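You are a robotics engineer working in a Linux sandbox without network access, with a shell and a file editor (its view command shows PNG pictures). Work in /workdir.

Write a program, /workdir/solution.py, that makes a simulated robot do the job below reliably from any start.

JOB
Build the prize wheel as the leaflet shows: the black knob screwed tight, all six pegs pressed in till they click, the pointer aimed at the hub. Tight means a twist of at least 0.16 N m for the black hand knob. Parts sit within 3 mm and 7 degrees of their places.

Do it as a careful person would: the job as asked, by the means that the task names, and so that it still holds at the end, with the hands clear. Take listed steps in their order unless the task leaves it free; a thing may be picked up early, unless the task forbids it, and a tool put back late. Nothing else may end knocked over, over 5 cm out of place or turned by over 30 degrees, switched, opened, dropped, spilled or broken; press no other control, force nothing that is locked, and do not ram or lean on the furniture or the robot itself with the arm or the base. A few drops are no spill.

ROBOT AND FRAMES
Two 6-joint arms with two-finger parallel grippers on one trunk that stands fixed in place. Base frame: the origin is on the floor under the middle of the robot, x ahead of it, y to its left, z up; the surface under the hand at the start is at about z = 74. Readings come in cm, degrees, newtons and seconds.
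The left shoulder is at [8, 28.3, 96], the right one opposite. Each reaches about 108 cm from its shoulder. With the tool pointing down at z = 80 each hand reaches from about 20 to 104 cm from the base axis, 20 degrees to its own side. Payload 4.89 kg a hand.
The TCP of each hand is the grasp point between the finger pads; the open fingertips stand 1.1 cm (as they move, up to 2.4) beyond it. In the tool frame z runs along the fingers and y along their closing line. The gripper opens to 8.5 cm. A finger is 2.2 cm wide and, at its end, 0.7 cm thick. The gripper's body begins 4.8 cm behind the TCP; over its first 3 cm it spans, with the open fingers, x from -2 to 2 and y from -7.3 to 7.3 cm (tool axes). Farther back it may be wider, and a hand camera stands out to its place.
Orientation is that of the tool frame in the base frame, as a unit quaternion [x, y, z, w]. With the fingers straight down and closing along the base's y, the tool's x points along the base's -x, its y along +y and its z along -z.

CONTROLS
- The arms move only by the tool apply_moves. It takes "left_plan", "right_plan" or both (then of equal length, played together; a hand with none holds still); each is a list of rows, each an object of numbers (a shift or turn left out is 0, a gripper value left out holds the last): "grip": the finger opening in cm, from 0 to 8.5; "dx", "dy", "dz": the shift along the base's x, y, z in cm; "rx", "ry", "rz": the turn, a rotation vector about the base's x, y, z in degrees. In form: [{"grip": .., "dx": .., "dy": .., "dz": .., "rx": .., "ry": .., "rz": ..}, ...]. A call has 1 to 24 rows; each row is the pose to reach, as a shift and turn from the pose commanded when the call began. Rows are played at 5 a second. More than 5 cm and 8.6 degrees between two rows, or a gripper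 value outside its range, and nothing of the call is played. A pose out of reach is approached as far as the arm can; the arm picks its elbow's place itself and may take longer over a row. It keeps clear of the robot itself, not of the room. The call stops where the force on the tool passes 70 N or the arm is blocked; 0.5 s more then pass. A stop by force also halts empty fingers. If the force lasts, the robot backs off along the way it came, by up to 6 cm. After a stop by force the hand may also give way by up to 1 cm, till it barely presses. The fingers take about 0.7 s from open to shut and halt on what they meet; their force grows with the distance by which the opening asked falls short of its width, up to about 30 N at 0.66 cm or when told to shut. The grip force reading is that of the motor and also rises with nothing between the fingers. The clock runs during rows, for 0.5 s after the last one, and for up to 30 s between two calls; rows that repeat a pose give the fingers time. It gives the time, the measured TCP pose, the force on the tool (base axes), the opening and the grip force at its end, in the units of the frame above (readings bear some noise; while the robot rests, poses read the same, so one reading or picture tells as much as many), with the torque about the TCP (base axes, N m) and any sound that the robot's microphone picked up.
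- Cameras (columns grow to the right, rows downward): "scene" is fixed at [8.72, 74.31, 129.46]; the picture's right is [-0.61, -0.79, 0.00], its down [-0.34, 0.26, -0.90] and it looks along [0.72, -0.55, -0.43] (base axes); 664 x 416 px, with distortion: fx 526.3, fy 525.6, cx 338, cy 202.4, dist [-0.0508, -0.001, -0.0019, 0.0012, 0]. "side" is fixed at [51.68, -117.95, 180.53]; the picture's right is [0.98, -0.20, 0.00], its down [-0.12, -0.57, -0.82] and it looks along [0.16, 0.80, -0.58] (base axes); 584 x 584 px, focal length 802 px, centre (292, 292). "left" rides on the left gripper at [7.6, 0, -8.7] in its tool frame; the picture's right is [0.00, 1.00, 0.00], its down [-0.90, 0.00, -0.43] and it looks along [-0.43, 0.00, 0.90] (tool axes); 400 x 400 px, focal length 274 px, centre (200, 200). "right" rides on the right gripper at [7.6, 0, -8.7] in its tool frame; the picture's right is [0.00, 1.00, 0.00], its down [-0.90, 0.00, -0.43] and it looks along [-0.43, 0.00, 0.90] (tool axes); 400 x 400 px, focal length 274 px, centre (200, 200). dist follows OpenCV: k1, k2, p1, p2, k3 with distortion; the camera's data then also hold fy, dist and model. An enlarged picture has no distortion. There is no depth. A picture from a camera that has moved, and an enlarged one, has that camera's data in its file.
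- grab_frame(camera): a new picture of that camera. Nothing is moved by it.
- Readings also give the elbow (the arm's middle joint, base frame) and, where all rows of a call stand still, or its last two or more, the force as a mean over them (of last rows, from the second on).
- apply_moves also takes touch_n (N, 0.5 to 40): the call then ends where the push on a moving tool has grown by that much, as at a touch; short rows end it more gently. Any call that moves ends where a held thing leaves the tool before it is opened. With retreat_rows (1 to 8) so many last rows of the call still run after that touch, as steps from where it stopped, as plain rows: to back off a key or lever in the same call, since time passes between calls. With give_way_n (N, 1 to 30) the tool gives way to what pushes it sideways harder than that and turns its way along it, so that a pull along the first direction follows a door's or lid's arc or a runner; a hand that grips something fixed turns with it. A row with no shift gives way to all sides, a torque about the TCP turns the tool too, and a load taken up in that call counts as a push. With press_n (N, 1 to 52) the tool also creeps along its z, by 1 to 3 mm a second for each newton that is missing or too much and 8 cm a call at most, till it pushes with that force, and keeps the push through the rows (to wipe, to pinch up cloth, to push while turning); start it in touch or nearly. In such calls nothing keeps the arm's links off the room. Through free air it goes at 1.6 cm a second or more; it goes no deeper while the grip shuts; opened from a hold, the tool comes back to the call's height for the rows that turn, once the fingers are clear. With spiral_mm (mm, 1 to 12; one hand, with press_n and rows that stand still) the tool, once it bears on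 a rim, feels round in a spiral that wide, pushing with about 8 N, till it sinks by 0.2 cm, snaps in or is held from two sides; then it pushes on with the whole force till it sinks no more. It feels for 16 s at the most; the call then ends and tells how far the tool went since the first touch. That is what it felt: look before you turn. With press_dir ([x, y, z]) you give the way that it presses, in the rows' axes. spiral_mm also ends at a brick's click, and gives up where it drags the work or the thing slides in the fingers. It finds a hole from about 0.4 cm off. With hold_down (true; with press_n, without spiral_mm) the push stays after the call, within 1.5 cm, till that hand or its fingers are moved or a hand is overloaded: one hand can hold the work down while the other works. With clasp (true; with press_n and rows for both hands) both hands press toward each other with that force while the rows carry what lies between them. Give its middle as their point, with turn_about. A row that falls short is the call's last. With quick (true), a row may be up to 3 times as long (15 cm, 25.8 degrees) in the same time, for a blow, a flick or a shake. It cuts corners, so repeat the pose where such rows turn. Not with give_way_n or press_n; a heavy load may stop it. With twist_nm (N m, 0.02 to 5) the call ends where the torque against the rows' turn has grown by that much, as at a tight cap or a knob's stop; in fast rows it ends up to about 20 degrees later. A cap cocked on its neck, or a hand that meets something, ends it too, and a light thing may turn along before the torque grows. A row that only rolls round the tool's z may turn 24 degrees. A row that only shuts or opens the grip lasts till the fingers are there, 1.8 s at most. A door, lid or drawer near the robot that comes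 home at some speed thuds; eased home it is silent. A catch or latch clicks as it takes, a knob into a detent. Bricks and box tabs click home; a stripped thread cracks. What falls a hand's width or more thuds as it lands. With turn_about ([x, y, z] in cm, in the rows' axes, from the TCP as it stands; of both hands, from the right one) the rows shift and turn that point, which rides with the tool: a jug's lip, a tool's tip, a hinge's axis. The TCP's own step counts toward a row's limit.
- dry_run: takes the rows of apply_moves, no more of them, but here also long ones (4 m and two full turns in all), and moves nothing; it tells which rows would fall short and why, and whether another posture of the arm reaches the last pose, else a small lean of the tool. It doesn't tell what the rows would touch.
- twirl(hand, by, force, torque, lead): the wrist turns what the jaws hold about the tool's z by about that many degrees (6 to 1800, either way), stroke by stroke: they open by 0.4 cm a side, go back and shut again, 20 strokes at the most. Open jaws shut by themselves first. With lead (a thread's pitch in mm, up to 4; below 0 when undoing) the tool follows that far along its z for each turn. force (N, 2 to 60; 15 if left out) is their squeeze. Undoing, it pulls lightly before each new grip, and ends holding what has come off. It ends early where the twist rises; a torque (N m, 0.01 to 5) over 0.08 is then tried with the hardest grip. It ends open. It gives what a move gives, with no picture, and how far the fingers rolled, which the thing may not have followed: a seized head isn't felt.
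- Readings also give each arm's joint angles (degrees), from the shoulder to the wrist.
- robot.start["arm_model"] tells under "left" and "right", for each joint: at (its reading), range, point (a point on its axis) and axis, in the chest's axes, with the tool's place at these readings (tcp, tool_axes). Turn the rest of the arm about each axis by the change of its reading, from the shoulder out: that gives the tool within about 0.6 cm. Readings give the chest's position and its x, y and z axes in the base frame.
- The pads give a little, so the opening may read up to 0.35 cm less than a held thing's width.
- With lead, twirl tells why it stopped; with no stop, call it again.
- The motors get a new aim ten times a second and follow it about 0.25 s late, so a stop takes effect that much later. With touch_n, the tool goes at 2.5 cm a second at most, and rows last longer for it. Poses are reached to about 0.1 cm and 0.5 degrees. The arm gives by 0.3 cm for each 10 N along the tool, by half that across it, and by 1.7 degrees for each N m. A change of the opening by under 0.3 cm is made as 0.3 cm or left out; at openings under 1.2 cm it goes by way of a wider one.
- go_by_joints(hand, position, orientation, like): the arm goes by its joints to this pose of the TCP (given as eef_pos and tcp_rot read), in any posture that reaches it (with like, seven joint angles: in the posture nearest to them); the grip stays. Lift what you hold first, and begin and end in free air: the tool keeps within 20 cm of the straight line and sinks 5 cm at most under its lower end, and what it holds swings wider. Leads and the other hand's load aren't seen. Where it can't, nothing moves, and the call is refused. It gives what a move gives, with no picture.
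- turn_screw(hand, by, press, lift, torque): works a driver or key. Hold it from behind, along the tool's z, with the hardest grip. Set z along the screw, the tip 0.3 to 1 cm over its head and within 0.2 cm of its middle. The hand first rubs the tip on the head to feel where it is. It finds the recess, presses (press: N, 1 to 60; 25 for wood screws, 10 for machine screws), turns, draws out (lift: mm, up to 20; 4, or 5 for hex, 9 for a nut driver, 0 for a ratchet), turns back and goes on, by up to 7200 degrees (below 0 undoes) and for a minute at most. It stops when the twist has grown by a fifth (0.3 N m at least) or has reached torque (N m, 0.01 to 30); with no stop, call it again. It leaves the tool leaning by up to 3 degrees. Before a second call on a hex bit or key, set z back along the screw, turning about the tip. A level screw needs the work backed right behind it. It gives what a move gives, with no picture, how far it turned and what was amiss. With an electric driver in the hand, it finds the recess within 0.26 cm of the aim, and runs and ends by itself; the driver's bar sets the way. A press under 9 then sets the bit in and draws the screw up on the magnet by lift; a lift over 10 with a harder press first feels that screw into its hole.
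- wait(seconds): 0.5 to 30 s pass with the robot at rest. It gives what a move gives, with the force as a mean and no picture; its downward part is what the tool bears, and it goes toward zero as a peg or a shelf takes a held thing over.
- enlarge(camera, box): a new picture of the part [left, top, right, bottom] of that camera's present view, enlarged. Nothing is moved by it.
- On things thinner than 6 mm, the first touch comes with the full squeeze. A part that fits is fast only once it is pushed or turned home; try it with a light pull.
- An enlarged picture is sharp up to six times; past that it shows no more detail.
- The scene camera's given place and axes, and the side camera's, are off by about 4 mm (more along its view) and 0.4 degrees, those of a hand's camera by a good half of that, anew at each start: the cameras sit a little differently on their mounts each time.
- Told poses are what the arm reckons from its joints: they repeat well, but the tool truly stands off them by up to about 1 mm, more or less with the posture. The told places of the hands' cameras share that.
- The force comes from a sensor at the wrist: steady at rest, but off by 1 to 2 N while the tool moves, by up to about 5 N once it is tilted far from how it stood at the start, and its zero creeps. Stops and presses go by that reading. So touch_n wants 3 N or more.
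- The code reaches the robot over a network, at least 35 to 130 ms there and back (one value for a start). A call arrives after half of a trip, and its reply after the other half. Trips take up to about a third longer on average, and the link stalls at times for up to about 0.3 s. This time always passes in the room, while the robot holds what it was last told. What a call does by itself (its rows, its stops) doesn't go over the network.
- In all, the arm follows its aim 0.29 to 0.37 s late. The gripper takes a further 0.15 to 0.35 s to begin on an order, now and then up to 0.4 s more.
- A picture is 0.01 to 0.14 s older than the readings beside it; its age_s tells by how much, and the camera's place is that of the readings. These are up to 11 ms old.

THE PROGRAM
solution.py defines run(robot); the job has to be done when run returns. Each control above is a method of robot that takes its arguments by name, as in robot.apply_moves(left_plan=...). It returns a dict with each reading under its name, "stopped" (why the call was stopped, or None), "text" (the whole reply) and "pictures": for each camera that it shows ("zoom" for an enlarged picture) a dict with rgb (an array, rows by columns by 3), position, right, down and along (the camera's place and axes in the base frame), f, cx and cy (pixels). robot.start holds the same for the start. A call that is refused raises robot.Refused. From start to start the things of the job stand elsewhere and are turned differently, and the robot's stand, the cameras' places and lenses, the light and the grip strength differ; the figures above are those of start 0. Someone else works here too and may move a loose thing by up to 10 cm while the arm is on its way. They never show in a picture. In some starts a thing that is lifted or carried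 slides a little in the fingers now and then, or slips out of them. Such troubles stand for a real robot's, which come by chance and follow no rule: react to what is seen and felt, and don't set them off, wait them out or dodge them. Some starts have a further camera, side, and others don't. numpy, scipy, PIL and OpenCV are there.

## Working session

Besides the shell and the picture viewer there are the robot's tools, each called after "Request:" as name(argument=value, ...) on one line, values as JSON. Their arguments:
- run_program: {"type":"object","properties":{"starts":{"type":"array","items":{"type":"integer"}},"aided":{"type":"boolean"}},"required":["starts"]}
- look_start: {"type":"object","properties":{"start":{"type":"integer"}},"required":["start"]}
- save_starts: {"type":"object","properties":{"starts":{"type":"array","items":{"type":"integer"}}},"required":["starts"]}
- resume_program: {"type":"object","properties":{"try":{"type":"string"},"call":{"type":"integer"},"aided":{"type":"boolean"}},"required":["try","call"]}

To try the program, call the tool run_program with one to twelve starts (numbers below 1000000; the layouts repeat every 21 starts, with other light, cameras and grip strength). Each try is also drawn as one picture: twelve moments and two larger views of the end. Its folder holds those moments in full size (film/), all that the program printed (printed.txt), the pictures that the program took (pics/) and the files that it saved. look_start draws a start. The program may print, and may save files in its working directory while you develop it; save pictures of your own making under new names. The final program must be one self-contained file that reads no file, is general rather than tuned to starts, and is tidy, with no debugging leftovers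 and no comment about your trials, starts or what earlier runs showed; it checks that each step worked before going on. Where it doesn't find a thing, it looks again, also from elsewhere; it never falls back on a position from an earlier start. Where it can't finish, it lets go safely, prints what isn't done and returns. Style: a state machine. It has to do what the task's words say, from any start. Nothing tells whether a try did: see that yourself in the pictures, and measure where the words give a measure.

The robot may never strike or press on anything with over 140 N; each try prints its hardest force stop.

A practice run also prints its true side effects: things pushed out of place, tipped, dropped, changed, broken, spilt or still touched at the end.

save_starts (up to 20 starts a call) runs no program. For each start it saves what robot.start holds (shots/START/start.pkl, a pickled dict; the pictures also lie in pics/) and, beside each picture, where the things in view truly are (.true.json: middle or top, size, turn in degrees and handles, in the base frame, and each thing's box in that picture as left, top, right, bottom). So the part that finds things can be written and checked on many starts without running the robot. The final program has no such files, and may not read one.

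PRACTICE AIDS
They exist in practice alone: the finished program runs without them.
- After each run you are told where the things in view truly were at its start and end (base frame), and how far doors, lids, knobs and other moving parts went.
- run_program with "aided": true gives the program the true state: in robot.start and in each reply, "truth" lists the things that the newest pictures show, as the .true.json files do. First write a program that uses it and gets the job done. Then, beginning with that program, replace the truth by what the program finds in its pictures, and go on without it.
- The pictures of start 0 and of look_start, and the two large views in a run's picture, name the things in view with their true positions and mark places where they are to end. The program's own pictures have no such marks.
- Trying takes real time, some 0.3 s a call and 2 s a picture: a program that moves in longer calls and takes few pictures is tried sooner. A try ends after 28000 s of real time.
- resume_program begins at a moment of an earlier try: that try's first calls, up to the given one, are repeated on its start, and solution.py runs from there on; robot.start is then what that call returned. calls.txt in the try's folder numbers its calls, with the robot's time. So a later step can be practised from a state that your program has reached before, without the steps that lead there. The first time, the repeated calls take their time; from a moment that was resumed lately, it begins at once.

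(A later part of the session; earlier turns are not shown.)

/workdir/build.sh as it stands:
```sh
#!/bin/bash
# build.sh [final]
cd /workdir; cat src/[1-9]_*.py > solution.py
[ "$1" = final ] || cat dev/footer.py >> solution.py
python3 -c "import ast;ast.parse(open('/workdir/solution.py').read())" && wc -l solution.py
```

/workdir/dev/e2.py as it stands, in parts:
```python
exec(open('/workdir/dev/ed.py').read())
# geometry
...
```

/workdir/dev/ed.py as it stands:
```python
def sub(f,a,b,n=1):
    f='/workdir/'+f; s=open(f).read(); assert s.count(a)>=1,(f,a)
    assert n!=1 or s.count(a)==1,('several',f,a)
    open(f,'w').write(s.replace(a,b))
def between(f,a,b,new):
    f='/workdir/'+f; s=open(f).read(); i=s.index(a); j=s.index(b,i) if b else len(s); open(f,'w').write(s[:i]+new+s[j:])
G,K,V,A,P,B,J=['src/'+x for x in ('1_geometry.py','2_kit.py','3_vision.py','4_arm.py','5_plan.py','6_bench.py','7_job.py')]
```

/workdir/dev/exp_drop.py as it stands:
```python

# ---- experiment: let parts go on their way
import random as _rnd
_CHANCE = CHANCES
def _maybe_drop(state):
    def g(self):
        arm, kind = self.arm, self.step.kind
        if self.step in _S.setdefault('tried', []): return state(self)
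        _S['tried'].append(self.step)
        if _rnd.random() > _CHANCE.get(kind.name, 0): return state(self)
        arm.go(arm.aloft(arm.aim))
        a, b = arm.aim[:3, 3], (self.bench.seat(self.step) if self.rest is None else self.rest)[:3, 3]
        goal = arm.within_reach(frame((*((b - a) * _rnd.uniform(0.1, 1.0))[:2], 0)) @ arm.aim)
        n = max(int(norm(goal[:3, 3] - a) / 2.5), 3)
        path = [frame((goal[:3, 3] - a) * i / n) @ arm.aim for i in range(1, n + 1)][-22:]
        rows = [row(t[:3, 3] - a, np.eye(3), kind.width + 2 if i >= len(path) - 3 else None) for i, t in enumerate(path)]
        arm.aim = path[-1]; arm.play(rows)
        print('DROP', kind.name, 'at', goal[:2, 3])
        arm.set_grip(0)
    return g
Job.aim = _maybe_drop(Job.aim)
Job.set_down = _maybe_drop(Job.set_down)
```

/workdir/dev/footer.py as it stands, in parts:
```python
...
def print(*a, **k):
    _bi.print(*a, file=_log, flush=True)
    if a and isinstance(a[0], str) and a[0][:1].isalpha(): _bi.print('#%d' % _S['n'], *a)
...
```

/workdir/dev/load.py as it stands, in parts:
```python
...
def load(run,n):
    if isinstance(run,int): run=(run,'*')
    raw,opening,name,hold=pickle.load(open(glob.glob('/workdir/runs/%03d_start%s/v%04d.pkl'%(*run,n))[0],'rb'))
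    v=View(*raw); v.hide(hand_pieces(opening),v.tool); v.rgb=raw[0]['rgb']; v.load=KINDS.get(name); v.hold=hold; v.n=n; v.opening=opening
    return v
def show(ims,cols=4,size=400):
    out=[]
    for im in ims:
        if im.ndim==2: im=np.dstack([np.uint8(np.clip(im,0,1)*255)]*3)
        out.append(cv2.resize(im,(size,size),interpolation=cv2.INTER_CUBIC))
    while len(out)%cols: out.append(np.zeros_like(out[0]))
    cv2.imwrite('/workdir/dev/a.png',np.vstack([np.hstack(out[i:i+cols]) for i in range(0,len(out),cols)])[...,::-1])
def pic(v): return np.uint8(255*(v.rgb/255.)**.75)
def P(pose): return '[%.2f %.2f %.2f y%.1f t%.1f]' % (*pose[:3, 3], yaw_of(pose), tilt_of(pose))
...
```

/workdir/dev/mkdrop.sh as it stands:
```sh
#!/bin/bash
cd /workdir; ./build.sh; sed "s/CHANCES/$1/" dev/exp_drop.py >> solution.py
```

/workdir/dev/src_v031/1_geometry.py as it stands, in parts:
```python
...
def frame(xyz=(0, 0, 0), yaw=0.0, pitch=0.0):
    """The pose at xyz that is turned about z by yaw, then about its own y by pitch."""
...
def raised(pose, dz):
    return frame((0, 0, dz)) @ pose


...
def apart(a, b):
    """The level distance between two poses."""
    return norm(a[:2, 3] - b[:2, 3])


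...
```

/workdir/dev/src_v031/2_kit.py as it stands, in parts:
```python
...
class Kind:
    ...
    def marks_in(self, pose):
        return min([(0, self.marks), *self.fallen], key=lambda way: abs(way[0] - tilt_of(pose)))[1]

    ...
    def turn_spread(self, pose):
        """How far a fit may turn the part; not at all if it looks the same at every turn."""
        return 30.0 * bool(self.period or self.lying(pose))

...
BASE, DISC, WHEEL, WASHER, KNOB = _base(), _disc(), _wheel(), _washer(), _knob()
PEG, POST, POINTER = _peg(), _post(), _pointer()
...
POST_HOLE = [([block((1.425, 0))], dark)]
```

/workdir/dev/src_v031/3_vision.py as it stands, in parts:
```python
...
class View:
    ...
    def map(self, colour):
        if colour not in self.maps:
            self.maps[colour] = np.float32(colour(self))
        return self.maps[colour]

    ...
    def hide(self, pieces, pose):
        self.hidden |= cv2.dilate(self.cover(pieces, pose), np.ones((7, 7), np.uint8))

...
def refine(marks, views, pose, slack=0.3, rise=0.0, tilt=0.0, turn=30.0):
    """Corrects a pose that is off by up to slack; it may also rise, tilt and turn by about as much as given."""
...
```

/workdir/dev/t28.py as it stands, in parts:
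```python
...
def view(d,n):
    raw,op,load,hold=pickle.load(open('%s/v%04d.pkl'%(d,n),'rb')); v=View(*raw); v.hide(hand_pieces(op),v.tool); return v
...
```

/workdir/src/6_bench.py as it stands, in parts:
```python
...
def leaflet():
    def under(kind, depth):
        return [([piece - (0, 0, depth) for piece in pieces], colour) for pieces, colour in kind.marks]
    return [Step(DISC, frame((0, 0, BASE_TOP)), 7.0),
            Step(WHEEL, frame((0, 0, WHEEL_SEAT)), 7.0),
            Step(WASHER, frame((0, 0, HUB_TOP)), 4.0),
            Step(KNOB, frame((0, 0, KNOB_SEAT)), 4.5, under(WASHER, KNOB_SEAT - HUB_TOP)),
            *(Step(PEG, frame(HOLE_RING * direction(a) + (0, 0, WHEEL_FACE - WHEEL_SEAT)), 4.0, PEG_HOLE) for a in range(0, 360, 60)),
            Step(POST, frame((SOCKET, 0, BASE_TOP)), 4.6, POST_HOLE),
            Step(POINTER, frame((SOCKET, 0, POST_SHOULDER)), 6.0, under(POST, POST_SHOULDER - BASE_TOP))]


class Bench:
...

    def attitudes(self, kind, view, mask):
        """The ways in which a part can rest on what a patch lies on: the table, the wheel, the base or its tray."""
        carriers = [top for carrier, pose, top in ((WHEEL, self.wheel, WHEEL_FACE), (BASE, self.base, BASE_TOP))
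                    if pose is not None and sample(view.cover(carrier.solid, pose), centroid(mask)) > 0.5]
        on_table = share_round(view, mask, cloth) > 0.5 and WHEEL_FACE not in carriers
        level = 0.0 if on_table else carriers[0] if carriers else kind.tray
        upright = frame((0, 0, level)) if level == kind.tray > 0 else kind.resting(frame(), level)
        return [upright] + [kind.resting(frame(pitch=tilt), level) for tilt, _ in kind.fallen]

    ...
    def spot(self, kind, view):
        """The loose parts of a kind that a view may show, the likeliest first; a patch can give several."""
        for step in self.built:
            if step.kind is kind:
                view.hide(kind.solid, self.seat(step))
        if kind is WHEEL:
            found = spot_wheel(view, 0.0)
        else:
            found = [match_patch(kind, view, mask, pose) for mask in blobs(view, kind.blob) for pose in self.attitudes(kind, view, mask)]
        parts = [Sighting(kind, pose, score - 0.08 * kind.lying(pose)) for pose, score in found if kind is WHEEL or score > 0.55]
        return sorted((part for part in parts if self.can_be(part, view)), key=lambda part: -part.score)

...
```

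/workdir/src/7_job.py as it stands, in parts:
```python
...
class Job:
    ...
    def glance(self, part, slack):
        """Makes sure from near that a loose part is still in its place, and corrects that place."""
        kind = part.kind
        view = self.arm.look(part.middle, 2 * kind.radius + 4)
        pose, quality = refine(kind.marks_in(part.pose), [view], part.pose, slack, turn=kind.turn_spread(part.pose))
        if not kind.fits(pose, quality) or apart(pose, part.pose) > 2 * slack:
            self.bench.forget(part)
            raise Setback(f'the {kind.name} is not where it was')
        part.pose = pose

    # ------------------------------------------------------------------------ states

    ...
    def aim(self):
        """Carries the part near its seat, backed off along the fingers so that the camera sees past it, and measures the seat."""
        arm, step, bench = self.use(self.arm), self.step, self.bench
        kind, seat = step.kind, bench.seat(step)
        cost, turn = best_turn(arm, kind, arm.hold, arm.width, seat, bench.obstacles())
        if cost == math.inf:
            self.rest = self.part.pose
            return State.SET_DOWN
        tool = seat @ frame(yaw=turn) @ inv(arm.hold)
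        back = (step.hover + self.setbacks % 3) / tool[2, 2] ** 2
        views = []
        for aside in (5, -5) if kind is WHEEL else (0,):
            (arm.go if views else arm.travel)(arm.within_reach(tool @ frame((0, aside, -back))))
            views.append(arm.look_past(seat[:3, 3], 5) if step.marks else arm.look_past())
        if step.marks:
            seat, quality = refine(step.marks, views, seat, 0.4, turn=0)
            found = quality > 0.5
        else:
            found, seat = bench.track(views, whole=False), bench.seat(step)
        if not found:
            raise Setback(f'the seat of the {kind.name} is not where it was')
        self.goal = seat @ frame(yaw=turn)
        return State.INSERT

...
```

```bash
cd /workdir && sed -n '1,/#104 /p' runs/034_start49/log.txt | grep -v "^   #.*o8\.[45]. *$" | cut -c1-230 | head -120
```

```text
== survey   cpu 1
   base [80.05 -2.20 0.00 y60.0 t0.0]
    disc [74.76 37.95 0.00 y0.0 t0.0] 0.89
    wheel [91.47 31.16 0.00 y-141.0 t0.0] 0.64
    washer [68.55 52.96 0.00 y0.0 t0.0] 0.60
    peg [84.90 53.51 1.55 y0.0 t0.0] 0.71
    peg [86.87 57.63 2.20 y-170.0 t90.0] 0.54
    washer [88.40 -26.43 2.05 y0.0 t0.0] 0.73
    knob [65.07 -5.41 0.00 y10.0 t0.0] 0.90
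    peg [71.12 -27.56 1.55 y0.0 t0.0] 0.95
    peg [75.75 -18.32 1.55 y0.0 t0.0] 0.94
    peg [75.76 -27.59 1.55 y0.0 t0.0] 0.94
    peg [75.76 -22.94 1.55 y0.0 t0.0] 0.93
    peg [71.14 -22.92 1.55 y0.0 t0.0] 0.92
    peg [71.13 -18.31 1.55 y0.0 t0.0] 0.90
    post [88.39 -16.20 2.05 y10.0 t0.0] 0.80
    post [87.53 -26.10 2.05 y50.0 t0.0] 0.64
    pointer [88.44 -21.44 2.05 y0.0 t0.0] 0.83
== calibrate   cpu 3
      fit v8 white q1.00 [ 0.03  0.06 -0.    0.   -0.    0.  ]
        -> [71.15 -27.51 1.55 y0.0 t0.0]
      fit v10 white q0.97 [ 0.   -0.12 -0.11 -0.15 -0.06  0.   -0.02  0.04 -0.04]
      fit v23 white q0.53 [ 0.07 -0.07  0.   -0.    0.   -0.  ]
        -> [74.83 37.88 0.00 y-0.0 t0.0]
calibrate: the disc is not where it was
== recover   cpu 4
== survey   cpu 4
   base [80.05 -2.20 0.00 y60.0 t0.0]
    peg [84.90 53.51 1.55 y0.0 t0.0] 0.71
    peg [71.15 -27.51 1.55 y0.0 t0.0] 0.95
    peg [75.75 -18.32 1.55 y0.0 t0.0] 0.94
    peg [75.76 -22.94 1.55 y0.0 t0.0] 0.93
    washer [68.53 52.96 0.00 y0.0 t0.0] 0.61
    peg [84.94 57.30 2.21 y10.0 t90.0] 0.54
    knob [65.07 -5.55 0.00 y10.0 t0.0] 0.90
    post [88.45 -16.34 2.05 y10.0 t0.0] 0.83
    wheel [91.33 30.86 0.00 y-141.5 t0.0] 0.70
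    peg [102.90 75.57 0.66 y90.0 t90.0] 0.47
    post [86.98 35.94 2.05 y80.0 t0.0] 0.61
    washer [88.50 -26.60 2.05 y0.0 t0.0] 0.78
    post [88.17 -26.18 2.05 y0.0 t0.0] 0.80
    pointer [88.55 -21.59 2.05 y0.0 t0.0] 0.90
    peg [71.18 -23.13 1.55 y0.0 t0.0] 0.95
    peg [71.17 -18.49 1.55 y0.0 t0.0] 0.94
    peg [85.45 -1.84 2.65 y140.0 t90.0] 0.65
    peg [64.59 -7.50 0.66 y70.0 t90.0] 0.61
    washer [69.01 58.38 0.00 y0.0 t0.0] 0.58
    peg [79.24 63.83 0.90 y0.0 t0.0] 0.66
    disc [78.37 63.69 0.00 y0.0 t0.0] 0.65
    peg [75.76 -27.59 1.55 y0.0 t0.0] 0.96
== calibrate   cpu 13
      fit v54 white q1.00 [ 0.3   0.16  0.    0.    0.   -0.  ]
        -> [71.47 -18.32 1.55 y-0.0 t0.0]
      fit v56 white q0.99 [-0.27 -0.09  0.11 -0.22 -0.23  0.3  -0.08  0.04 -0.06]
      fit v68 off_cloth q0.50 [  0.46   2.57  -0.    -0.     0.   -12.33]
        -> [80.51 0.37 -0.00 y47.7 t0.0]
      fit v68 off_cloth q0.16 [-0.24 -0.5  -0.   -0.    0.   -0.52]
        -> [79.81 -2.70 -0.00 y63.5 t0.0]
      fit v71 off_cloth q1.00 [ 0.01  0.06  0.   -0.   -0.   -0.25]
        -> [80.67 0.92 0.00 y-96.3 t0.0]
      fit v71 off_cloth q1.00 [ 0.01  0.06  0.   -0.   -0.   -0.25]
        -> [80.67 0.92 0.00 y-96.3 t0.0]
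   tables [np.float64(74.11428468209887), np.float64(73.89300097067398)]
== choose   cpu 14
== find disc  cpu 14
      measure v74 disc 2 guesses -> [77.28 63.74 0.19 y-0.3 t23.6] q0.46
   chose [78.37 63.69 0.00 y0.0 t0.0] 0.65 of []
== find disc  cpu 15
      measure v82 disc 2 guesses -> [74.61 37.66 0.00 y0.0 t0.0] q1.00
   chose [74.61 37.66 0.00 y0.0 t0.0] 1.00 of ['75,38,0.0:1.00']
== plan disc  cpu 17
   grasp left [74.61 37.66 2.13 y15.0 l0.0] 0.0 True False
== pick disc  cpu 17
   #86 t159 l  [74.62 37.70 5.15 y14.9 l-0.3] F[ 0.6  0.1 -0.3] T[0.0, 0.06, 0.01] o6.45  
      fit v87 white q0.99 [ 0.01 -0.02  0.    0.   -0.   -0.  ]
        -> [74.62 37.65 0.00 y0.0 t0.0]
   #88 t160 l  [74.63 37.69 3.71 y14.9 l-0.3] F[0.4 0.1 0.4] T[-0.01, 0.04, 0.02] o6.45  
   #89 t162 l {'touch_n': 8} [74.60 37.62 2.17 y14.9 l-0.2] F[ 0.5 -0.2  0.4] T[0.02, 0.05, 0.0] o6.45  
   #90 t164 l  [74.61 37.63 2.18 y14.9 l-0.2] F[ 0.  -0.1  2.9] T[0.01, 0.05, 0.0] o5.12  
   #91 t165 l  [74.57 37.63 2.90 y14.9 l-0.3] F[ 0.3  0.  -0.4] T[0.01, 0.06, -0.01] o5.12  
== aim disc  cpu 17
   #92 t170 l  [79.44 8.25 12.77 y-13.8 l0.2] F[ 0.2  0.2 -0.3] T[-0.03, 0.02, -0.01] o5.12  
   #93 t172 l  [80.66 0.88 12.16 y-21.2 l-0.2] F[ 0.4  0.  -0.1] T[-0.02, 0.05, 0.02] o5.12  
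      fit v94 off_cloth q1.00 [-0.02  0.01  0.   -0.   -0.   -0.  ]
        -> [80.65 0.93 0.00 y-96.3 t0.0]
== insert disc  cpu 17
   #95 t173 l  [80.60 0.94 10.38 y-21.2 l-0.2] F[0.3 0.  0.2] T[0.01, 0.03, 0.0] o5.12  
   #96 t178 l {'touch_n': 5} [80.66 0.94 5.36 y-21.2 l-0.2] F[ 0.  -0.2  0.6] T[0.04, 0.0, 0.01] o5.12  
   #97 t180 l {'touch_n': 5} [80.65 0.93 4.47 y-21.2 l-0.2] F[0.1 0.  1.1] T[-0.03, 0.02, 0.0] o5.12 STOP stopped in row 6 (left hand): touch 
      gap 0.29
   #98 t182 l {'press_n': 6} [80.66 0.93 4.46 y-21.2 l-0.2] F[-0.9  0.3  5.9] T[0.1, 0.05, 0.01] o5.12  
      gap 0.28
   #99 t184 l {'press_n': 10} [80.67 0.93 4.46 y-21.2 l-0.2] F[-1.9  0.8  9.7] T[0.13, 0.13, 0.02] o5.12  
      gap 0.28
   #100 t186 l {'press_n': 10} [80.67 0.92 4.46 y-21.2 l-0.2] F[-1.9  0.7  9.5] T[0.13, 0.1, 0.02] o5.12  
      gap 0.28
   #101 t189 l {'press_n': 14} [80.68 0.92 4.46 y-21.2 l-0.2] F[-3.5  1.5 13.4] T[0.11, 0.08, 0.03] o5.12  
      gap 0.28
   #102 t191 l {'press_n': 14} [80.70 0.91 4.46 y-21.2 l-0.1] F[-3.2  1.5 13.2] T[0.11, 0.08, 0.02] o5.12  
      gap 0.28
   #103 t192 l  [80.69 0.92 4.46 y-21.2 l-0.2] F[ 0.3 -0.1  0.3] T[0.01, 0.04, 0.0] o5.72  
   #104 t194 l  [80.70 0.92 4.80 y-21.2 l-0.2] F[ 0.2 -0.1  0. ] T[0.01, 0.03, 0.0] o5.72  
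```

```bash
cd /workdir && cat > dev/t30.py <<'EOF'
exec(open('/workdir/dev/load.py').read())
ims=[]
for run,n in (((34,49),23),((34,44),27),((34,49),87),((34,53),348)):
    v=load(run,n); ims+= [pic(v)]
    m=v.map(white); c=(slice(150,250),)*2
    print(run,n,v.rgb.shape,'red %.2f blue %.2f light %.2f'%tuple(np.median(a[(v.light>np.percentile(v.light,85))]) for a in (v.red,v.blue,v.light)), np.median(v.rgb[v.light>np.percentile(v.light,85)],axis=0))
ims+=[load(run,n).map(c) for run,n,c in (((34,49),23,white),((34,44),27,white),((34,49),87,white),((34,53),348,dark))]
show(ims,cols=4,size=300)
EOF
python3 dev/t30.py
```

```text
(34, 49) 23 (400, 400, 3) red 0.23 blue 0.10 light 0.75 [171. 169. 157.]
(34, 44) 27 (400, 400, 3) red 0.22 blue 0.09 light 0.74 [188. 189. 171.]
(34, 49) 87 (400, 400, 3) red 0.23 blue 0.09 light 0.68 [160. 157. 145.]
(34, 53) 348 (400, 400, 3) red 1.06 blue 0.12 light 0.46 [127.  56.  53.]
```

View /workdir/dev/a.png

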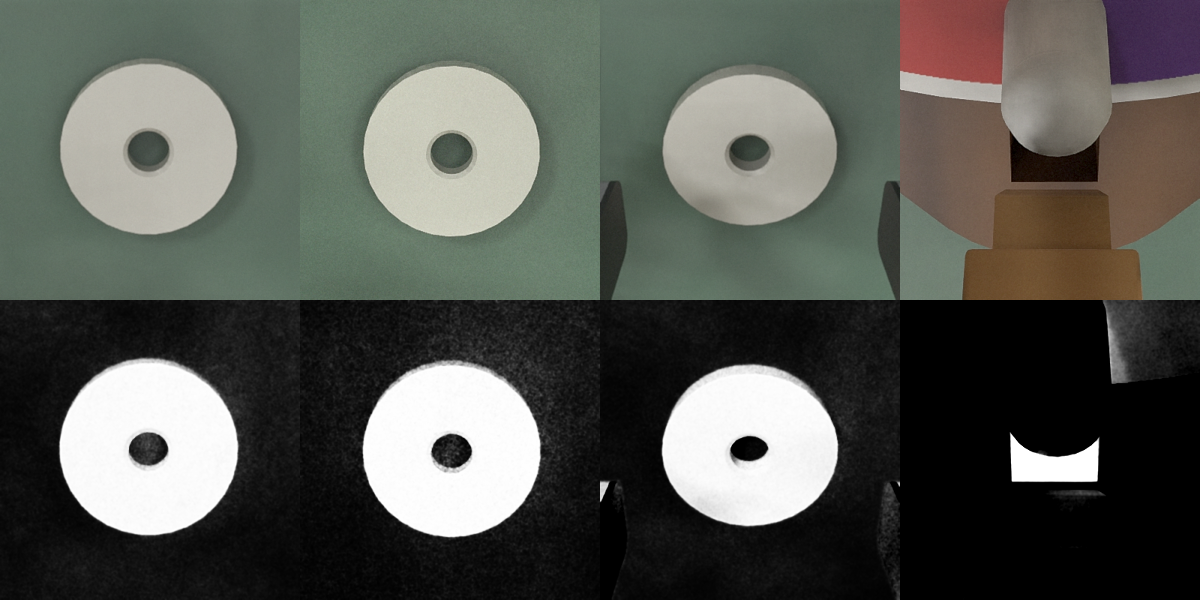

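```bash
cd /workdir && sed -n '/== find post/,/== check post/p' runs/034_start50/log.txt | cut -c1-200 | tail -22; sed -n '/== find post/,/== check post/p' runs/034_start53/log.txt | cut -c1-200 | tail -11; python3 - <<'EOF'
exec(open('/workdir/dev/load.py').read())
fs=glob.glob('/workdir/runs/034_start50/f03[45]*dark*')+glob.glob('/workdir/runs/034_start53/f03[45]*dark*')+glob.glob('/workdir/runs/033_start39/f03[45]*dark*')+glob.glob('/workdir/runs/034_start43/f0385*')
print(fs); show([cv2.imread(f)[...,::-1] for f in fs],cols=4,size=380)
v=load((34,49),23)
for rise in (0,1): p,q=refine(DISC.marks,[v],frame((74.76,37.95,0)),1.0,rise,turn=0); print(P(p),q)
EOF
```

```text
   #343 t747 l  [93.03 -1.34 8.81 y0.2 l19.9] F[-0.1 -0.5 -0.2] T[0.1, 0.03, 0.09] o3.25  
   #344 t749 l {'touch_n': 8} [93.01 -1.26 5.72 y0.2 l19.9] F[-0.1 -0.3 -0.5] T[0.1, 0.02, 0.05] o3.25  
   #345 t750 l  [93.01 -1.26 5.72 y0.2 l19.9] F[-0.2 -0.4 -0.5] T[0.11, 0.0, 0.06] o1.99  
   #346 t753 l  [93.00 -1.27 7.90 y0.2 l19.9] F[ 0.4 -0.8 -1. ] T[0.2, 0.06, 0.07] o1.99  
== aim post  cpu 37
   #347 t757 l  [90.60 13.64 15.43 y-77.2 l19.9] F[ 1.  -0.8  0.8] T[0.17, 0.15, 0.0] o1.99  
   #348 t759 l  [90.42 14.46 10.48 y-81.6 l19.8] F[ 0.9 -0.3  1.4] T[0.15, 0.15, 0.01] o1.99  
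      fit v349 dark q0.71 [ 0.14 -0.71  0.    0.    0.    0.  ]
        -> [90.88 11.42 2.00 y-81.8 t0.0]
== insert post  cpu 37
   #350 t761 l  [90.78 12.03 8.05 y-81.6 l19.8] F[ 1.3 -0.4  1. ] T[0.12, 0.18, -0.01] o1.99  
   #351 t763 l {'touch_n': 5} [90.79 12.04 6.99 y-81.6 l19.9] F[ 1.8 -0.8  2.4] T[0.16, 0.21, -0.02] o1.99 STOP stopped in row 8 (left hand): touch 
      gap 1.32
   #352 t765 l {'press_n': 6} [90.80 12.05 6.98 y-81.7 l19.9] F[ 0.7 -0.7  5.2] T[0.13, 0.22, -0.01] o1.99  
      gap 1.31
   #353 t766 l {'touch_n': 5} [90.81 12.05 6.99 y-81.6 l19.8] F[ 1.7 -0.8  2.6] T[0.15, 0.24, -0.03] o1.99 STOP stopped in row 3 (left hand): touch 
      gap 1.32
   #354 t775 l {'press_n': 10, 'spiral_mm': 4} [90.78 12.58 5.59 y-82.1 l19.6] F[ 0.5 -0.9  1.7] T[0.11, 0.06, 0.0] o1.99 STOP stopped in row 5 (left hand): it sank and bears again, or is held from tw
      gap -0.08
   #355 t776 l  [90.78 12.58 5.59 y-82.1 l19.6] F[ 0.6 -0.8  0.9] T[0.15, 0.09, 0.0] o2.60  
   #356 t778 l  [90.79 12.57 9.66 y-82.1 l19.6] F[ 0.8 -0.1  0.1] T[0.03, 0.11, -0.01] o2.60  
== check post  cpu 37
   #346 t730 l  [89.93 11.49 15.51 y-81.7 l20.2] F[ 0.4  0.8 -0.3] T[-0.1, 0.06, -0.05] o2.02  
   #347 t732 l  [89.37 13.81 10.62 y-96.4 l20.1] F[0.3 0.  0.2] T[0.02, 0.05, -0.01] o2.02  
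      fit v348 dark q0.59 [ 0.04  0.02  0.   -0.   -0.    0.  ]
        -> [89.22 11.43 2.00 y-96.2 t0.0]
== insert post  cpu 34
   #349 t734 l  [89.23 12.03 8.11 y-96.4 l20.1] F[0.6 0.4 0. ] T[-0.04, 0.1, -0.02] o2.02  
   #350 t736 l {'touch_n': 5} [89.22 11.99 5.69 y-96.4 l20.1] F[ 0.4  0.5 -0.3] T[-0.06, 0.07, -0.01] o2.02  
      gap -0.04
   #351 t738 l  [89.22 11.99 5.70 y-96.4 l20.1] F[ 0.3  0.3 -0.3] T[-0.05, 0.06, 0.0] o2.59  
   #352 t740 l  [89.25 11.98 9.81 y-96.4 l20.1] F[ 1.   0.2 -0.4] T[-0.05, 0.15, -0.06] o2.59  
== check post  cpu 34
['/workdir/runs/034_start50/f0349_070_dark_70.jpg', '/workdir/runs/034_start53/f0348_070_dark_58.jpg', '/workdir/runs/033_start39/f0349_073_dark_99.jpg', '/workdir/runs/034_start43/f0385_080_beech_66.jpg']
[74.83 37.88 0.00 y-0.0 t0.0] 0.5273149
[74.62 37.85 0.47 y0.0 t0.0] 1.0
```

View /workdir/dev/a.png

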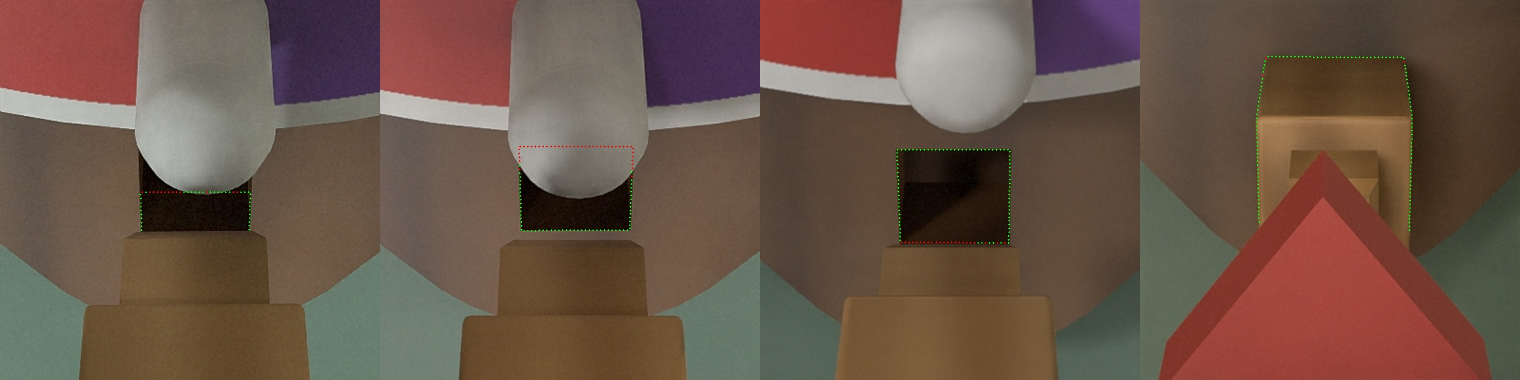

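```bash
cd /workdir && cat > /tmp/e.py <<'EOF'
exec(open('/workdir/dev/ed.py').read())
sub(B,'''        for step in self.built:
            if step.kind is kind:
                view.hide(kind.solid, self.seat(step))
''','''        self.hide(view, kind)
''')
sub(B,'''    def attitudes(self''','''    def hide(self, view, *kinds):
        """Marks in a view where the fitted parts of some kinds stand."""
        for step in self.built:
            if step.kind in kinds:
                view.hide(step.kind.solid, self.seat(step))

    def attitudes(self''')
sub(B,"BASE_TOP)), 4.6, POST_HOLE)","BASE_TOP)), 6.2, POST_HOLE)")
sub(J,'''            seat, quality = refine(step.marks, views, seat, 0.4, turn=0)
            found = quality > 0.5
''','''            bench.hide(views[0], KNOB, PEG)
            seat, quality = refine(step.marks, views, seat, 0.4, turn=0)
            found = quality > 0.5 and apart(seat, bench.seat(step)) < 0.5
''')
sub(J,'''        pose, quality = refine(kind.marks_in(part.pose), [view], part.pose, slack, turn=kind.turn_spread(part.pose))
''','''        rise = 0.0 if self.arm.calibrated else 1.0
        pose, quality = refine(kind.marks_in(part.pose), [view], part.pose, slack, rise, turn=kind.turn_spread(part.pose))
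''')
sub(J,'''        part.pose = pose

''','''        part.pose = raised(pose, part.pose[2, 3] - pose[2, 3])

''')
EOF
python3 /tmp/e.py && ./build.sh && python3 - <<'EOF'
import glob,re,numpy as np,collections
# size of the seat corrections in aim
d=collections.defaultdict(list)
for f in glob.glob('/workdir/runs/03[234]_*/log.txt'):
    st=''
    for l in open(f):
        if l.startswith('=='): st,kind=(l.split()+[''])[1:3]
        m=re.match(r'\s+fit v(\d+) (\w+) q(\S+) \[(.*)\]',l)
        if m and st=='aim': v=np.array(m[4].split(),float); d[kind].append((round(float(np.hypot(*v[:2])),2),float(m[3])))
for k,v in d.items(): print(k,len(v),'shift',sorted(x[0] for x in v)[-6:],'q',sorted(x[1] for x in v)[:6])
EOF
```

```text
1848 solution.py
disc 18 shift [0.05, 0.05, 0.05, 0.06, 0.06, 0.08] q [0.96, 1.0, 1.0, 1.0, 1.0, 1.0]
wheel 18 shift [0.04, 0.05, 0.05, 0.06, 0.07, 0.08] q [1.0, 1.0, 1.0, 1.0, 1.0, 1.0]
washer 36 shift [0.11, 0.12, 0.13, 0.15, 0.17, 0.18] q [0.78, 0.81, 0.85, 0.89, 0.9, 0.92]
knob 18 shift [0.1, 0.11, 0.11, 0.14, 0.15, 0.16] q [0.97, 0.98, 0.99, 0.99, 0.99, 1.0]
peg 108 shift [0.13, 0.13, 0.15, 0.16, 0.17, 0.18] q [1.0, 1.0, 1.0, 1.0, 1.0, 1.0]
post 17 shift [0.08, 0.08, 0.09, 0.13, 0.15, 0.72] q [0.59, 0.71, 0.85, 0.87, 0.9, 0.91]
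pointer 17 shift [0.06, 0.06, 0.06, 0.08, 0.08, 0.13] q [0.67, 0.72, 0.76, 0.78, 0.79, 0.81]
```

```bash
cd /workdir && grep -B2 "left the tool" runs/03[34]_*/log.txt | cut -c1-150; dev/mkdrop.sh "dict(disc=.3,wheel=.3,washer=.6,knob=1,peg=.15,post=.7,pointer=.7)"
```

```text
runs/033_start36/log.txt-   #81 t146 l  [81.26 31.95 4.24 y82.7 l0.1] F[ 0.2  0.  -2.1] T[0.01, 0.04, 0.0] o3.29  
runs/033_start36/log.txt-== aim wheel  cpu 14
runs/033_start36/log.txt:   #82 t147 l  [81.35 31.54 13.85 y79.9 l0.1] F[ 0.1  0.2 -0.2] T[-0.02, 0.02, 0.0] o0.12 STOP stopped in row 5 (left hand): 
--
runs/033_start39/log.txt-   #265 t602 r  [71.18 -3.43 6.00 y-0.0 l0.1] F[-0.5 -0.7 -0.3] T[0.1, -0.05, -0.03] o1.29  
runs/033_start39/log.txt-== aim peg  cpu 23
runs/033_start39/log.txt:   #266 t604 r  [71.28 -3.27 13.91 y0.5 l0.2] F[-0.4 -0.5  0. ] T[0.07, -0.03, -0.03] o0.00 STOP stopped in row 5 (right hand
--
runs/034_start43/log.txt-   #258 t589 l  [75.79 -12.96 5.99 y-30.2 l-0.2] F[-0.9  0.4 -0.2] T[-0.04, -0.15, -0.02] o1.28  
runs/034_start43/log.txt-== aim peg  cpu 28
runs/034_start43/log.txt:   #259 t591 l  [77.48 -7.48 14.10 y-22.6 l0.1] F[-0.4  0.3 -0.3] T[0.0, -0.08, -0.04] o0.00 STOP stopped in row 8 (left hand
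--
runs/034_start49/log.txt-   #117 t210 l  [91.18 30.72 4.23 y-35.0 l0.1] F[-0.1 -0.1 -1.9] T[0.02, -0.01, 0.01] o3.27  
runs/034_start49/log.txt-== aim wheel  cpu 19
runs/034_start49/log.txt:   #118 t212 l  [90.63 29.59 13.89 y-32.9 l-0.3] F[0.6 0.2 0.2] T[-0.03, 0.12, 0.02] o0.00 STOP stopped in row 5 (left hand):
1848 solution.py
```

Request:
run_program(starts=[54,55,56,57,58,59])

```text
start 54: the program ran to its end; ended at 929 s after 475 calls; force stops 0; side effects: none; picture: runs/035_start54/film.png
truly, at the start (base frame, cm): walnut wheel base middle [86.3, 19.0, 77.6], turned -83.0 degrees; white bearing disc middle [69.2, 18.9, 74.4], turned -126.0 degrees; rainbow wheel middle [85.6, 51.1, 75.4], turned -43.0 degrees; thick brass washer middle [88.5, -11.5, 76.3], turned -90.0 degrees; square pointer post middle [88.5, -1.3, 77.3], turned -90.0 degrees; red pointer middle [88.0, -6.9, 76.6], turned 1.0 degrees; white wheel peg middle [71.2, -3.4, 76.2], turned -90.0 degrees; white wheel peg middle [75.8, -3.4, 76.2], turned -90.0 degrees; white wheel peg middle [71.2, -8.0, 76.2], turned -90.0 degrees; white wheel peg middle [75.8, -8.0, 76.2], turned -90.0 degrees; white wheel peg middle [71.2, -12.6, 76.2], turned -90.0 degrees; white wheel peg middle [75.8, -12.6, 76.2], turned -90.0 degrees; black hand knob middle [70.9, 10.3, 75.3], turned -14.0 degrees
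truly, at the end (base frame, cm): walnut wheel base middle [86.1, 19.0, 77.6], turned -89.0 degrees; white bearing disc middle [86.1, 20.9, 76.4], turned -125.0 degrees; rainbow wheel middle [86.1, 20.9, 78.2], turned -87.0 degrees; thick brass washer middle [86.1, 20.9, 79.8], turned -42.0 degrees; square pointer post middle [86.3, 9.7, 77.2], turned -179.0 degrees; red pointer middle [86.3, 10.0, 79.1], turned -89.0 degrees; white wheel peg middle [92.7, 17.5, 78.4], turned -73.0 degrees; white wheel peg middle [92.3, 24.9, 78.4], turned -57.0 degrees; white wheel peg middle [79.9, 16.9, 78.4], turned -116.0 degrees; white wheel peg middle [85.8, 28.3, 78.4], turned -57.0 degrees; white wheel peg middle [86.5, 13.5, 78.4], turned -58.0 degrees; white wheel peg middle [79.6, 24.3, 78.4], turned -163.0 degrees; black hand knob middle [86.1, 20.9, 81.5], turned -22.0 degrees; gold ball finial middle [68.5, 67.0, 75.1], turned -90.0 degrees; gold ball finial middle [68.5, 72.5, 75.1], turned -90.0 degrees
#55 DROP disc at [71.71 19.2 ]
#56 aim: the disc slipped out of the fingers
#136 DROP knob at [84.85 20.  ]
#137 aim: the knob slipped out of the fingers
#280 DROP peg at [90.03 19.42]
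#281 aim: the peg slipped out of the fingers
#383 DROP peg at [78.89 14.62]
#384 aim: the peg slipped out of the fingers
#475 the prize wheel is built

start 55: the program ran to its end; ended at 1163 s after 576 calls; force stops 0; side effects: none; picture: runs/035_start55/film.png
truly, at the start (base frame, cm): walnut wheel base middle [87.5, 19.0, 77.6], turned -93.0 degrees; white bearing disc middle [69.1, 22.5, 74.4], turned -53.0 degrees; rainbow wheel middle [87.8, 47.2, 75.4], turned -100.0 degrees; thick brass washer middle [93.5, -16.5, 76.3], turned -90.0 degrees; square pointer post middle [93.5, -6.3, 77.3], turned -90.0 degrees; red pointer middle [93.5, -11.7, 76.6], turned -2.0 degrees; white wheel peg middle [76.2, -8.4, 76.2], turned -90.0 degrees; white wheel peg middle [80.8, -8.4, 76.2], turned -90.0 degrees; white wheel peg middle [76.2, -13.0, 76.2], turned -90.0 degrees; white wheel peg middle [80.8, -13.0, 76.2], turned -90.0 degrees; white wheel peg middle [76.2, -17.6, 76.2], turned -90.0 degrees; white wheel peg middle [80.8, -17.6, 76.2], turned -90.0 degrees; black hand knob middle [79.8, -1.2, 75.3], turned 136.0 degrees
truly, at the end (base frame, cm): walnut wheel base middle [87.5, 19.0, 77.6], turned -96.0 degrees; white bearing disc middle [87.7, 20.9, 76.4], turned -59.0 degrees; rainbow wheel middle [87.7, 20.9, 78.2], turned -92.0 degrees; thick brass washer middle [87.7, 20.9, 79.8], turned -32.0 degrees; square pointer post middle [86.5, 9.7, 77.2], turned -6.0 degrees; red pointer middle [86.6, 10.1, 79.1], turned -96.0 degrees; white wheel peg middle [81.5, 24.8, 78.4], turned 11.0 degrees; white wheel peg middle [87.5, 13.5, 78.4], turned -89.0 degrees; white wheel peg middle [94.3, 24.3, 78.4], turned -64.0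 degrees; white wheel peg middle [94.0, 16.9, 78.4], turned -49.0 degrees; white wheel peg middle [88.0, 28.3, 78.4], turned -63.0 degrees; white wheel peg middle [81.2, 17.4, 78.4], turned -66.0 degrees; black hand knob middle [87.7, 20.9, 81.5], turned 31.0 degrees; gold ball finial middle [73.5, 62.0, 75.1], turned -90.0 degrees; gold ball finial middle [73.5, 67.5, 75.1], turned -90.0 degrees
#100 DROP washer at [91.21 -2.66]
#101 aim: the washer slipped out of the fingers
#118 drag: the washer was hemmed in
#179 DROP knob at [81.47  3.58]
#180 aim: the knob slipped out of the fingers
#382 insert: the peg slipped out of the fingers
#542 DROP pointer at [89.12 -8.76]
#543 set_down: the pointer slipped out of the fingers
#576 the prize wheel is built

start 56: the program ran to its end; ended at 1122 s after 536 calls; force stops 0; side effects: wheel knob on the floor; picture: runs/035_start56/film.png
truly, at the start (base frame, cm): walnut wheel base middle [85.9, 5.5, 77.6], turned 6.0 degrees; white bearing disc middle [84.3, 22.5, 74.4], turned -14.0 degrees; rainbow wheel middle [87.4, 40.6, 75.4], turned 83.0 degrees; thick brass washer middle [89.1, -22.6, 76.3], turned -36.0 degrees; square pointer post middle [88.5, -11.3, 77.3], turned -90.0 degrees; red pointer middle [88.8, -16.8, 76.6], turned 5.0 degrees; white wheel peg middle [71.2, -13.4, 76.2], turned -90.0 degrees; white wheel peg middle [75.8, -13.4, 76.2], turned -90.0 degrees; white wheel peg middle [71.2, -18.0, 76.2], turned -90.0 degrees; white wheel peg middle [75.8, -18.0, 76.2], turned -90.0 degrees; white wheel peg middle [71.2, -22.6, 76.2], turned -90.0 degrees; white wheel peg middle [75.8, -22.6, 76.2], turned -90.0 degrees; black hand knob middle [65.1, 11.1, 75.3], turned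 40.0 degrees
truly, at the end (base frame, cm): walnut wheel base middle [85.9, 5.5, 77.6], turned 6.0 degrees; white bearing disc middle [84.1, 5.3, 76.4], turned 10.0 degrees; rainbow wheel middle [84.1, 5.3, 78.2], turned 6.0 degrees; thick brass washer middle [84.0, 5.3, 79.8], turned -45.0 degrees; square pointer post middle [88.5, -11.3, 77.3], turned -90.0 degrees; red pointer middle [88.8, -16.8, 76.6], turned 5.0 degrees; white wheel peg middle [71.2, -13.4, 76.2], turned -90.0 degrees; white wheel peg middle [75.8, -13.4, 76.2], turned -90.0 degrees; white wheel peg middle [71.2, -18.0, 76.2], turned -90.0 degrees; white wheel peg middle [75.8, -18.0, 76.2], turned -90.0 degrees; white wheel peg middle [71.2, -22.6, 76.2], turned -90.0 degrees; white wheel peg middle [75.8, -22.6, 76.2], turned -90.0 degrees; black hand knob middle [34.0, 18.1, 1.3], turned 132.0 degrees; gold ball finial middle [68.5, 57.0, 75.1], turned -90.0 degrees; gold ball finial middle [68.5, 62.5, 75.1], turned -90.0 degrees; candy chalkboard middle [68.5, 71.3, 78.4], turned -90.0 degrees
#66 DROP disc at [84.23 17.2 ]
#67 aim: the disc slipped out of the fingers
#150 DROP knob at [77.8   7.14]
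#151 aim: the knob slipped out of the fingers
#247 find: the knob is nowhere to be seen
#335 find: the knob is nowhere to be seen
#440 find: the knob is nowhere to be seen
#535 find: the knob is nowhere to be seen
#536 not done: knob, peg, peg, peg, peg, peg, peg, post, pointer

start 57: the program ran to its end; ended at 563 s after 347 calls; force stops 0; side effects: none; picture: runs/035_start57/film.png
truly, at the start (base frame, cm): walnut wheel base middle [81.4, 5.9, 77.6], turned -94.0 degrees; white bearing disc middle [65.0, 37.0, 74.4], turned -177.0 degrees; rainbow wheel middle [81.2, 31.9, 75.4], turned 98.0 degrees; thick brass washer middle [88.5, -21.5, 76.3], turned -90.0 degrees; square pointer post middle [88.5, -11.3, 77.3], turned -90.0 degrees; red pointer middle [88.7, -16.4, 76.6], turned 4.0 degrees; white wheel peg middle [71.2, -13.4, 76.2], turned -90.0 degrees; white wheel peg middle [75.8, -13.4, 76.2], turned -90.0 degrees; white wheel peg middle [71.2, -18.0, 76.2], turned -90.0 degrees; white wheel peg middle [75.8, -18.0, 76.2], turned -90.0 degrees; white wheel peg middle [71.2, -22.6, 76.2], turned -90.0 degrees; white wheel peg middle [75.8, -22.6, 76.2], turned -90.0 degrees; black hand knob middle [65.7, 9.2, 75.3], turned -167.0 degrees
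truly, at the end (base frame, cm): walnut wheel base middle [81.4, 5.8, 77.6], turned -94.0 degrees; white bearing disc middle [81.6, 7.8, 76.4], turned 150.0 degrees; rainbow wheel middle [81.6, 7.7, 78.2], turned -96.0 degrees; thick brass washer middle [83.9, -2.1, 76.2], turned -89.0 degrees; square pointer post middle [88.5, -11.3, 77.3], turned -90.0 degrees; red pointer middle [88.7, -16.4, 76.6], turned 4.0 degrees; white wheel peg middle [71.2, -13.4, 76.2], turned -90.0 degrees; white wheel peg middle [75.8, -13.4, 76.2], turned -90.0 degrees; white wheel peg middle [71.2, -18.0, 76.2], turned -90.0 degrees; white wheel peg middle [75.8, -18.0, 76.2], turned -90.0 degrees; white wheel peg middle [71.2, -22.6, 76.2], turned -90.0 degrees; white wheel peg middle [75.8, -22.6, 76.2], turned -90.0 degrees; black hand knob middle [65.7, 9.2, 75.3], turned -167.0 degrees; gold ball finial middle [68.5, 57.0, 75.1], turned -90.0 degrees; gold ball finial middle [68.5, 62.5, 75.1], turned -90.0 degrees; candy chalkboard middle [68.5, 71.3, 78.4], turned -90.0 degrees
#77 pick: the wheel is not where it was
#95 DROP wheel at [83.15 18.72]
#96 aim: the wheel slipped out of the fingers
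#143 DROP washer at [82.55  3.57]
#144 aim: the washer slipped out of the fingers
#164 pick: the washer is not where it was
#180 pick: the washer is not where it was
#197 pick: the washer is not where it was
#213 pick: the washer is not where it was
#230 pick: the washer is not where it was
#246 pick: the washer is not where it was
#263 pick: the washer is not where it was
#279 pick: the washer is not where it was
#296 pick: the washer is not where it was
#312 pick: the washer is not where it was
#329 pick: the washer is not where it was
#345 pick: the washer is not where it was
#347 not done: washer, knob, peg, peg, peg, peg, peg, peg, post, pointer

start 58: the program ran to its end; ended at 1130 s after 521 calls; force stops 0; side effects: none; picture: runs/035_start58/film.png
truly, at the start (base frame, cm): walnut wheel base middle [88.8, 17.6, 77.6], turned -94.0 degrees; white bearing disc middle [67.1, 29.2, 74.4], turned -144.0 degrees; rainbow wheel middle [88.9, 45.4, 75.4], turned 171.0 degrees; thick brass washer middle [87.9, -11.2, 76.3], turned 6.0 degrees; square pointer post middle [88.5, -1.3, 77.3], turned -90.0 degrees; red pointer middle [88.1, -6.5, 76.6], turned 0.0 degrees; white wheel peg middle [71.2, -3.4, 76.2], turned -90.0 degrees; white wheel peg middle [75.8, -3.4, 76.2], turned -90.0 degrees; white wheel peg middle [71.2, -8.0, 76.2], turned -90.0 degrees; white wheel peg middle [75.8, -8.0, 76.2], turned -90.0 degrees; white wheel peg middle [71.2, -12.6, 76.2], turned -90.0 degrees; white wheel peg middle [75.8, -12.6, 76.2], turned -90.0 degrees; black hand knob middle [73.8, 20.9, 75.3], turned 32.0 degrees
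truly, at the end (base frame, cm): walnut wheel base middle [88.8, 17.6, 77.6], turned -94.0 degrees; white bearing disc middle [88.9, 19.5, 76.4], turned -106.0 degrees; rainbow wheel middle [88.9, 19.5, 78.2], turned -94.0 degrees; thick brass washer middle [88.2, -2.9, 77.5], turned 2.0 degrees; square pointer post middle [88.5, -1.2, 77.3], turned -90.0 degrees; red pointer middle [88.1, -6.5, 76.6], turned 0.0 degrees; white wheel peg middle [71.2, -3.4, 76.2], turned -90.0 degrees; white wheel peg middle [75.8, -3.4, 76.2], turned -90.0 degrees; white wheel peg middle [71.2, -8.0, 76.2], turned -90.0 degrees; white wheel peg middle [75.8, -8.0, 76.2], turned -90.0 degrees; white wheel peg middle [71.2, -12.6, 76.2], turned -90.0 degrees; white wheel peg middle [75.8, -12.6, 76.2], turned -90.0 degrees; black hand knob middle [73.8, 20.9, 75.3], turned 32.0 degrees; gold ball finial middle [68.5, 67.0, 75.1], turned -90.0 degrees; gold ball finial middle [68.5, 72.5, 75.1], turned -90.0 degrees
#54 DROP disc at [75.59 25.37]
#55 aim: the disc slipped out of the fingers
#115 DROP washer at [88.27  2.49]
#116 aim: the washer slipped out of the fingers
#153 pick: the washer is not where it was
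#247 find: the washer is nowhere to be seen
#292 pick: the washer is not where it was
#386 find: the washer is nowhere to be seen
#426 pick: the washer is not where it was
#520 find: the washer is nowhere to be seen
#521 not done: washer, knob, peg, peg, peg, peg, peg, peg, post, pointer

start 59: the program ran to its end; ended at 1074 s after 550 calls; force stops 0; side effects: none; picture: runs/035_start59/film.png
truly, at the start (base frame, cm): walnut wheel base middle [90.2, 10.2, 77.6], turned -73.0 degrees; white bearing disc middle [71.2, 22.1, 74.4], turned -177.0 degrees; rainbow wheel middle [88.5, 38.4, 75.4], turned -23.0 degrees; thick brass washer middle [93.5, -21.5, 76.3], turned -90.0 degrees; square pointer post middle [93.5, -11.3, 77.3], turned -90.0 degrees; red pointer middle [93.1, -16.5, 76.6], turned 0.0 degrees; white wheel peg middle [76.2, -13.4, 76.2], turned -90.0 degrees; white wheel peg middle [80.8, -13.4, 76.2], turned -90.0 degrees; white wheel peg middle [76.2, -18.0, 76.2], turned -90.0 degrees; white wheel peg middle [80.8, -18.0, 76.2], turned -90.0 degrees; white wheel peg middle [76.2, -22.6, 76.2], turned -90.0 degrees; white wheel peg middle [80.8, -22.6, 76.2], turned -90.0 degrees; black hand knob middle [69.2, -6.0, 75.3], turned 26.0 degrees
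truly, at the end (base frame, cm): walnut wheel base middle [90.0, 10.1, 77.6], turned -79.0 degrees; white bearing disc middle [89.6, 11.9, 76.4], turned -166.0 degrees; rainbow wheel middle [89.6, 12.0, 78.2], turned -79.0 degrees; thick brass washer middle [89.6, 12.0, 79.8], turned -5.0 degrees; square pointer post middle [91.7, 1.0, 77.2], turned -169.0 degrees; red pointer middle [91.7, 1.4, 79.1], turned -79.0 degrees; white wheel peg middle [91.0, 4.7, 78.4], turned -95.0 degrees; white wheel peg middle [96.6, 9.5, 78.5], turned -81.0 degrees; white wheel peg middle [82.7, 14.4, 78.5], turned 100.0 degrees; white wheel peg middle [95.2, 16.8, 78.5], turned -49.0 degrees; white wheel peg middle [88.3, 19.2, 78.5], turned -64.0 degrees; white wheel peg middle [84.0, 7.1, 78.4], turned -66.0 degrees; black hand knob middle [89.6, 12.0, 81.5], turned 46.0 degrees; gold ball finial middle [73.5, 57.0, 75.1], turned -90.0 degrees
#65 DROP disc at [84.98 18.85]
#66 aim: the disc slipped out of the fingers
#104 DROP wheel at [88.63 34.69]
#105 aim: the wheel slipped out of the fingers
#146 DROP washer at [ 92.41 -13.59]
#147 aim: the washer slipped out of the fingers
#193 DROP knob at [80.96  4.4 ]
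#194 aim: the knob slipped out of the fingers
#345 DROP peg at [89.15  5.92]
#346 aim: the peg slipped out of the fingers
#550 the prize wheel is built
```

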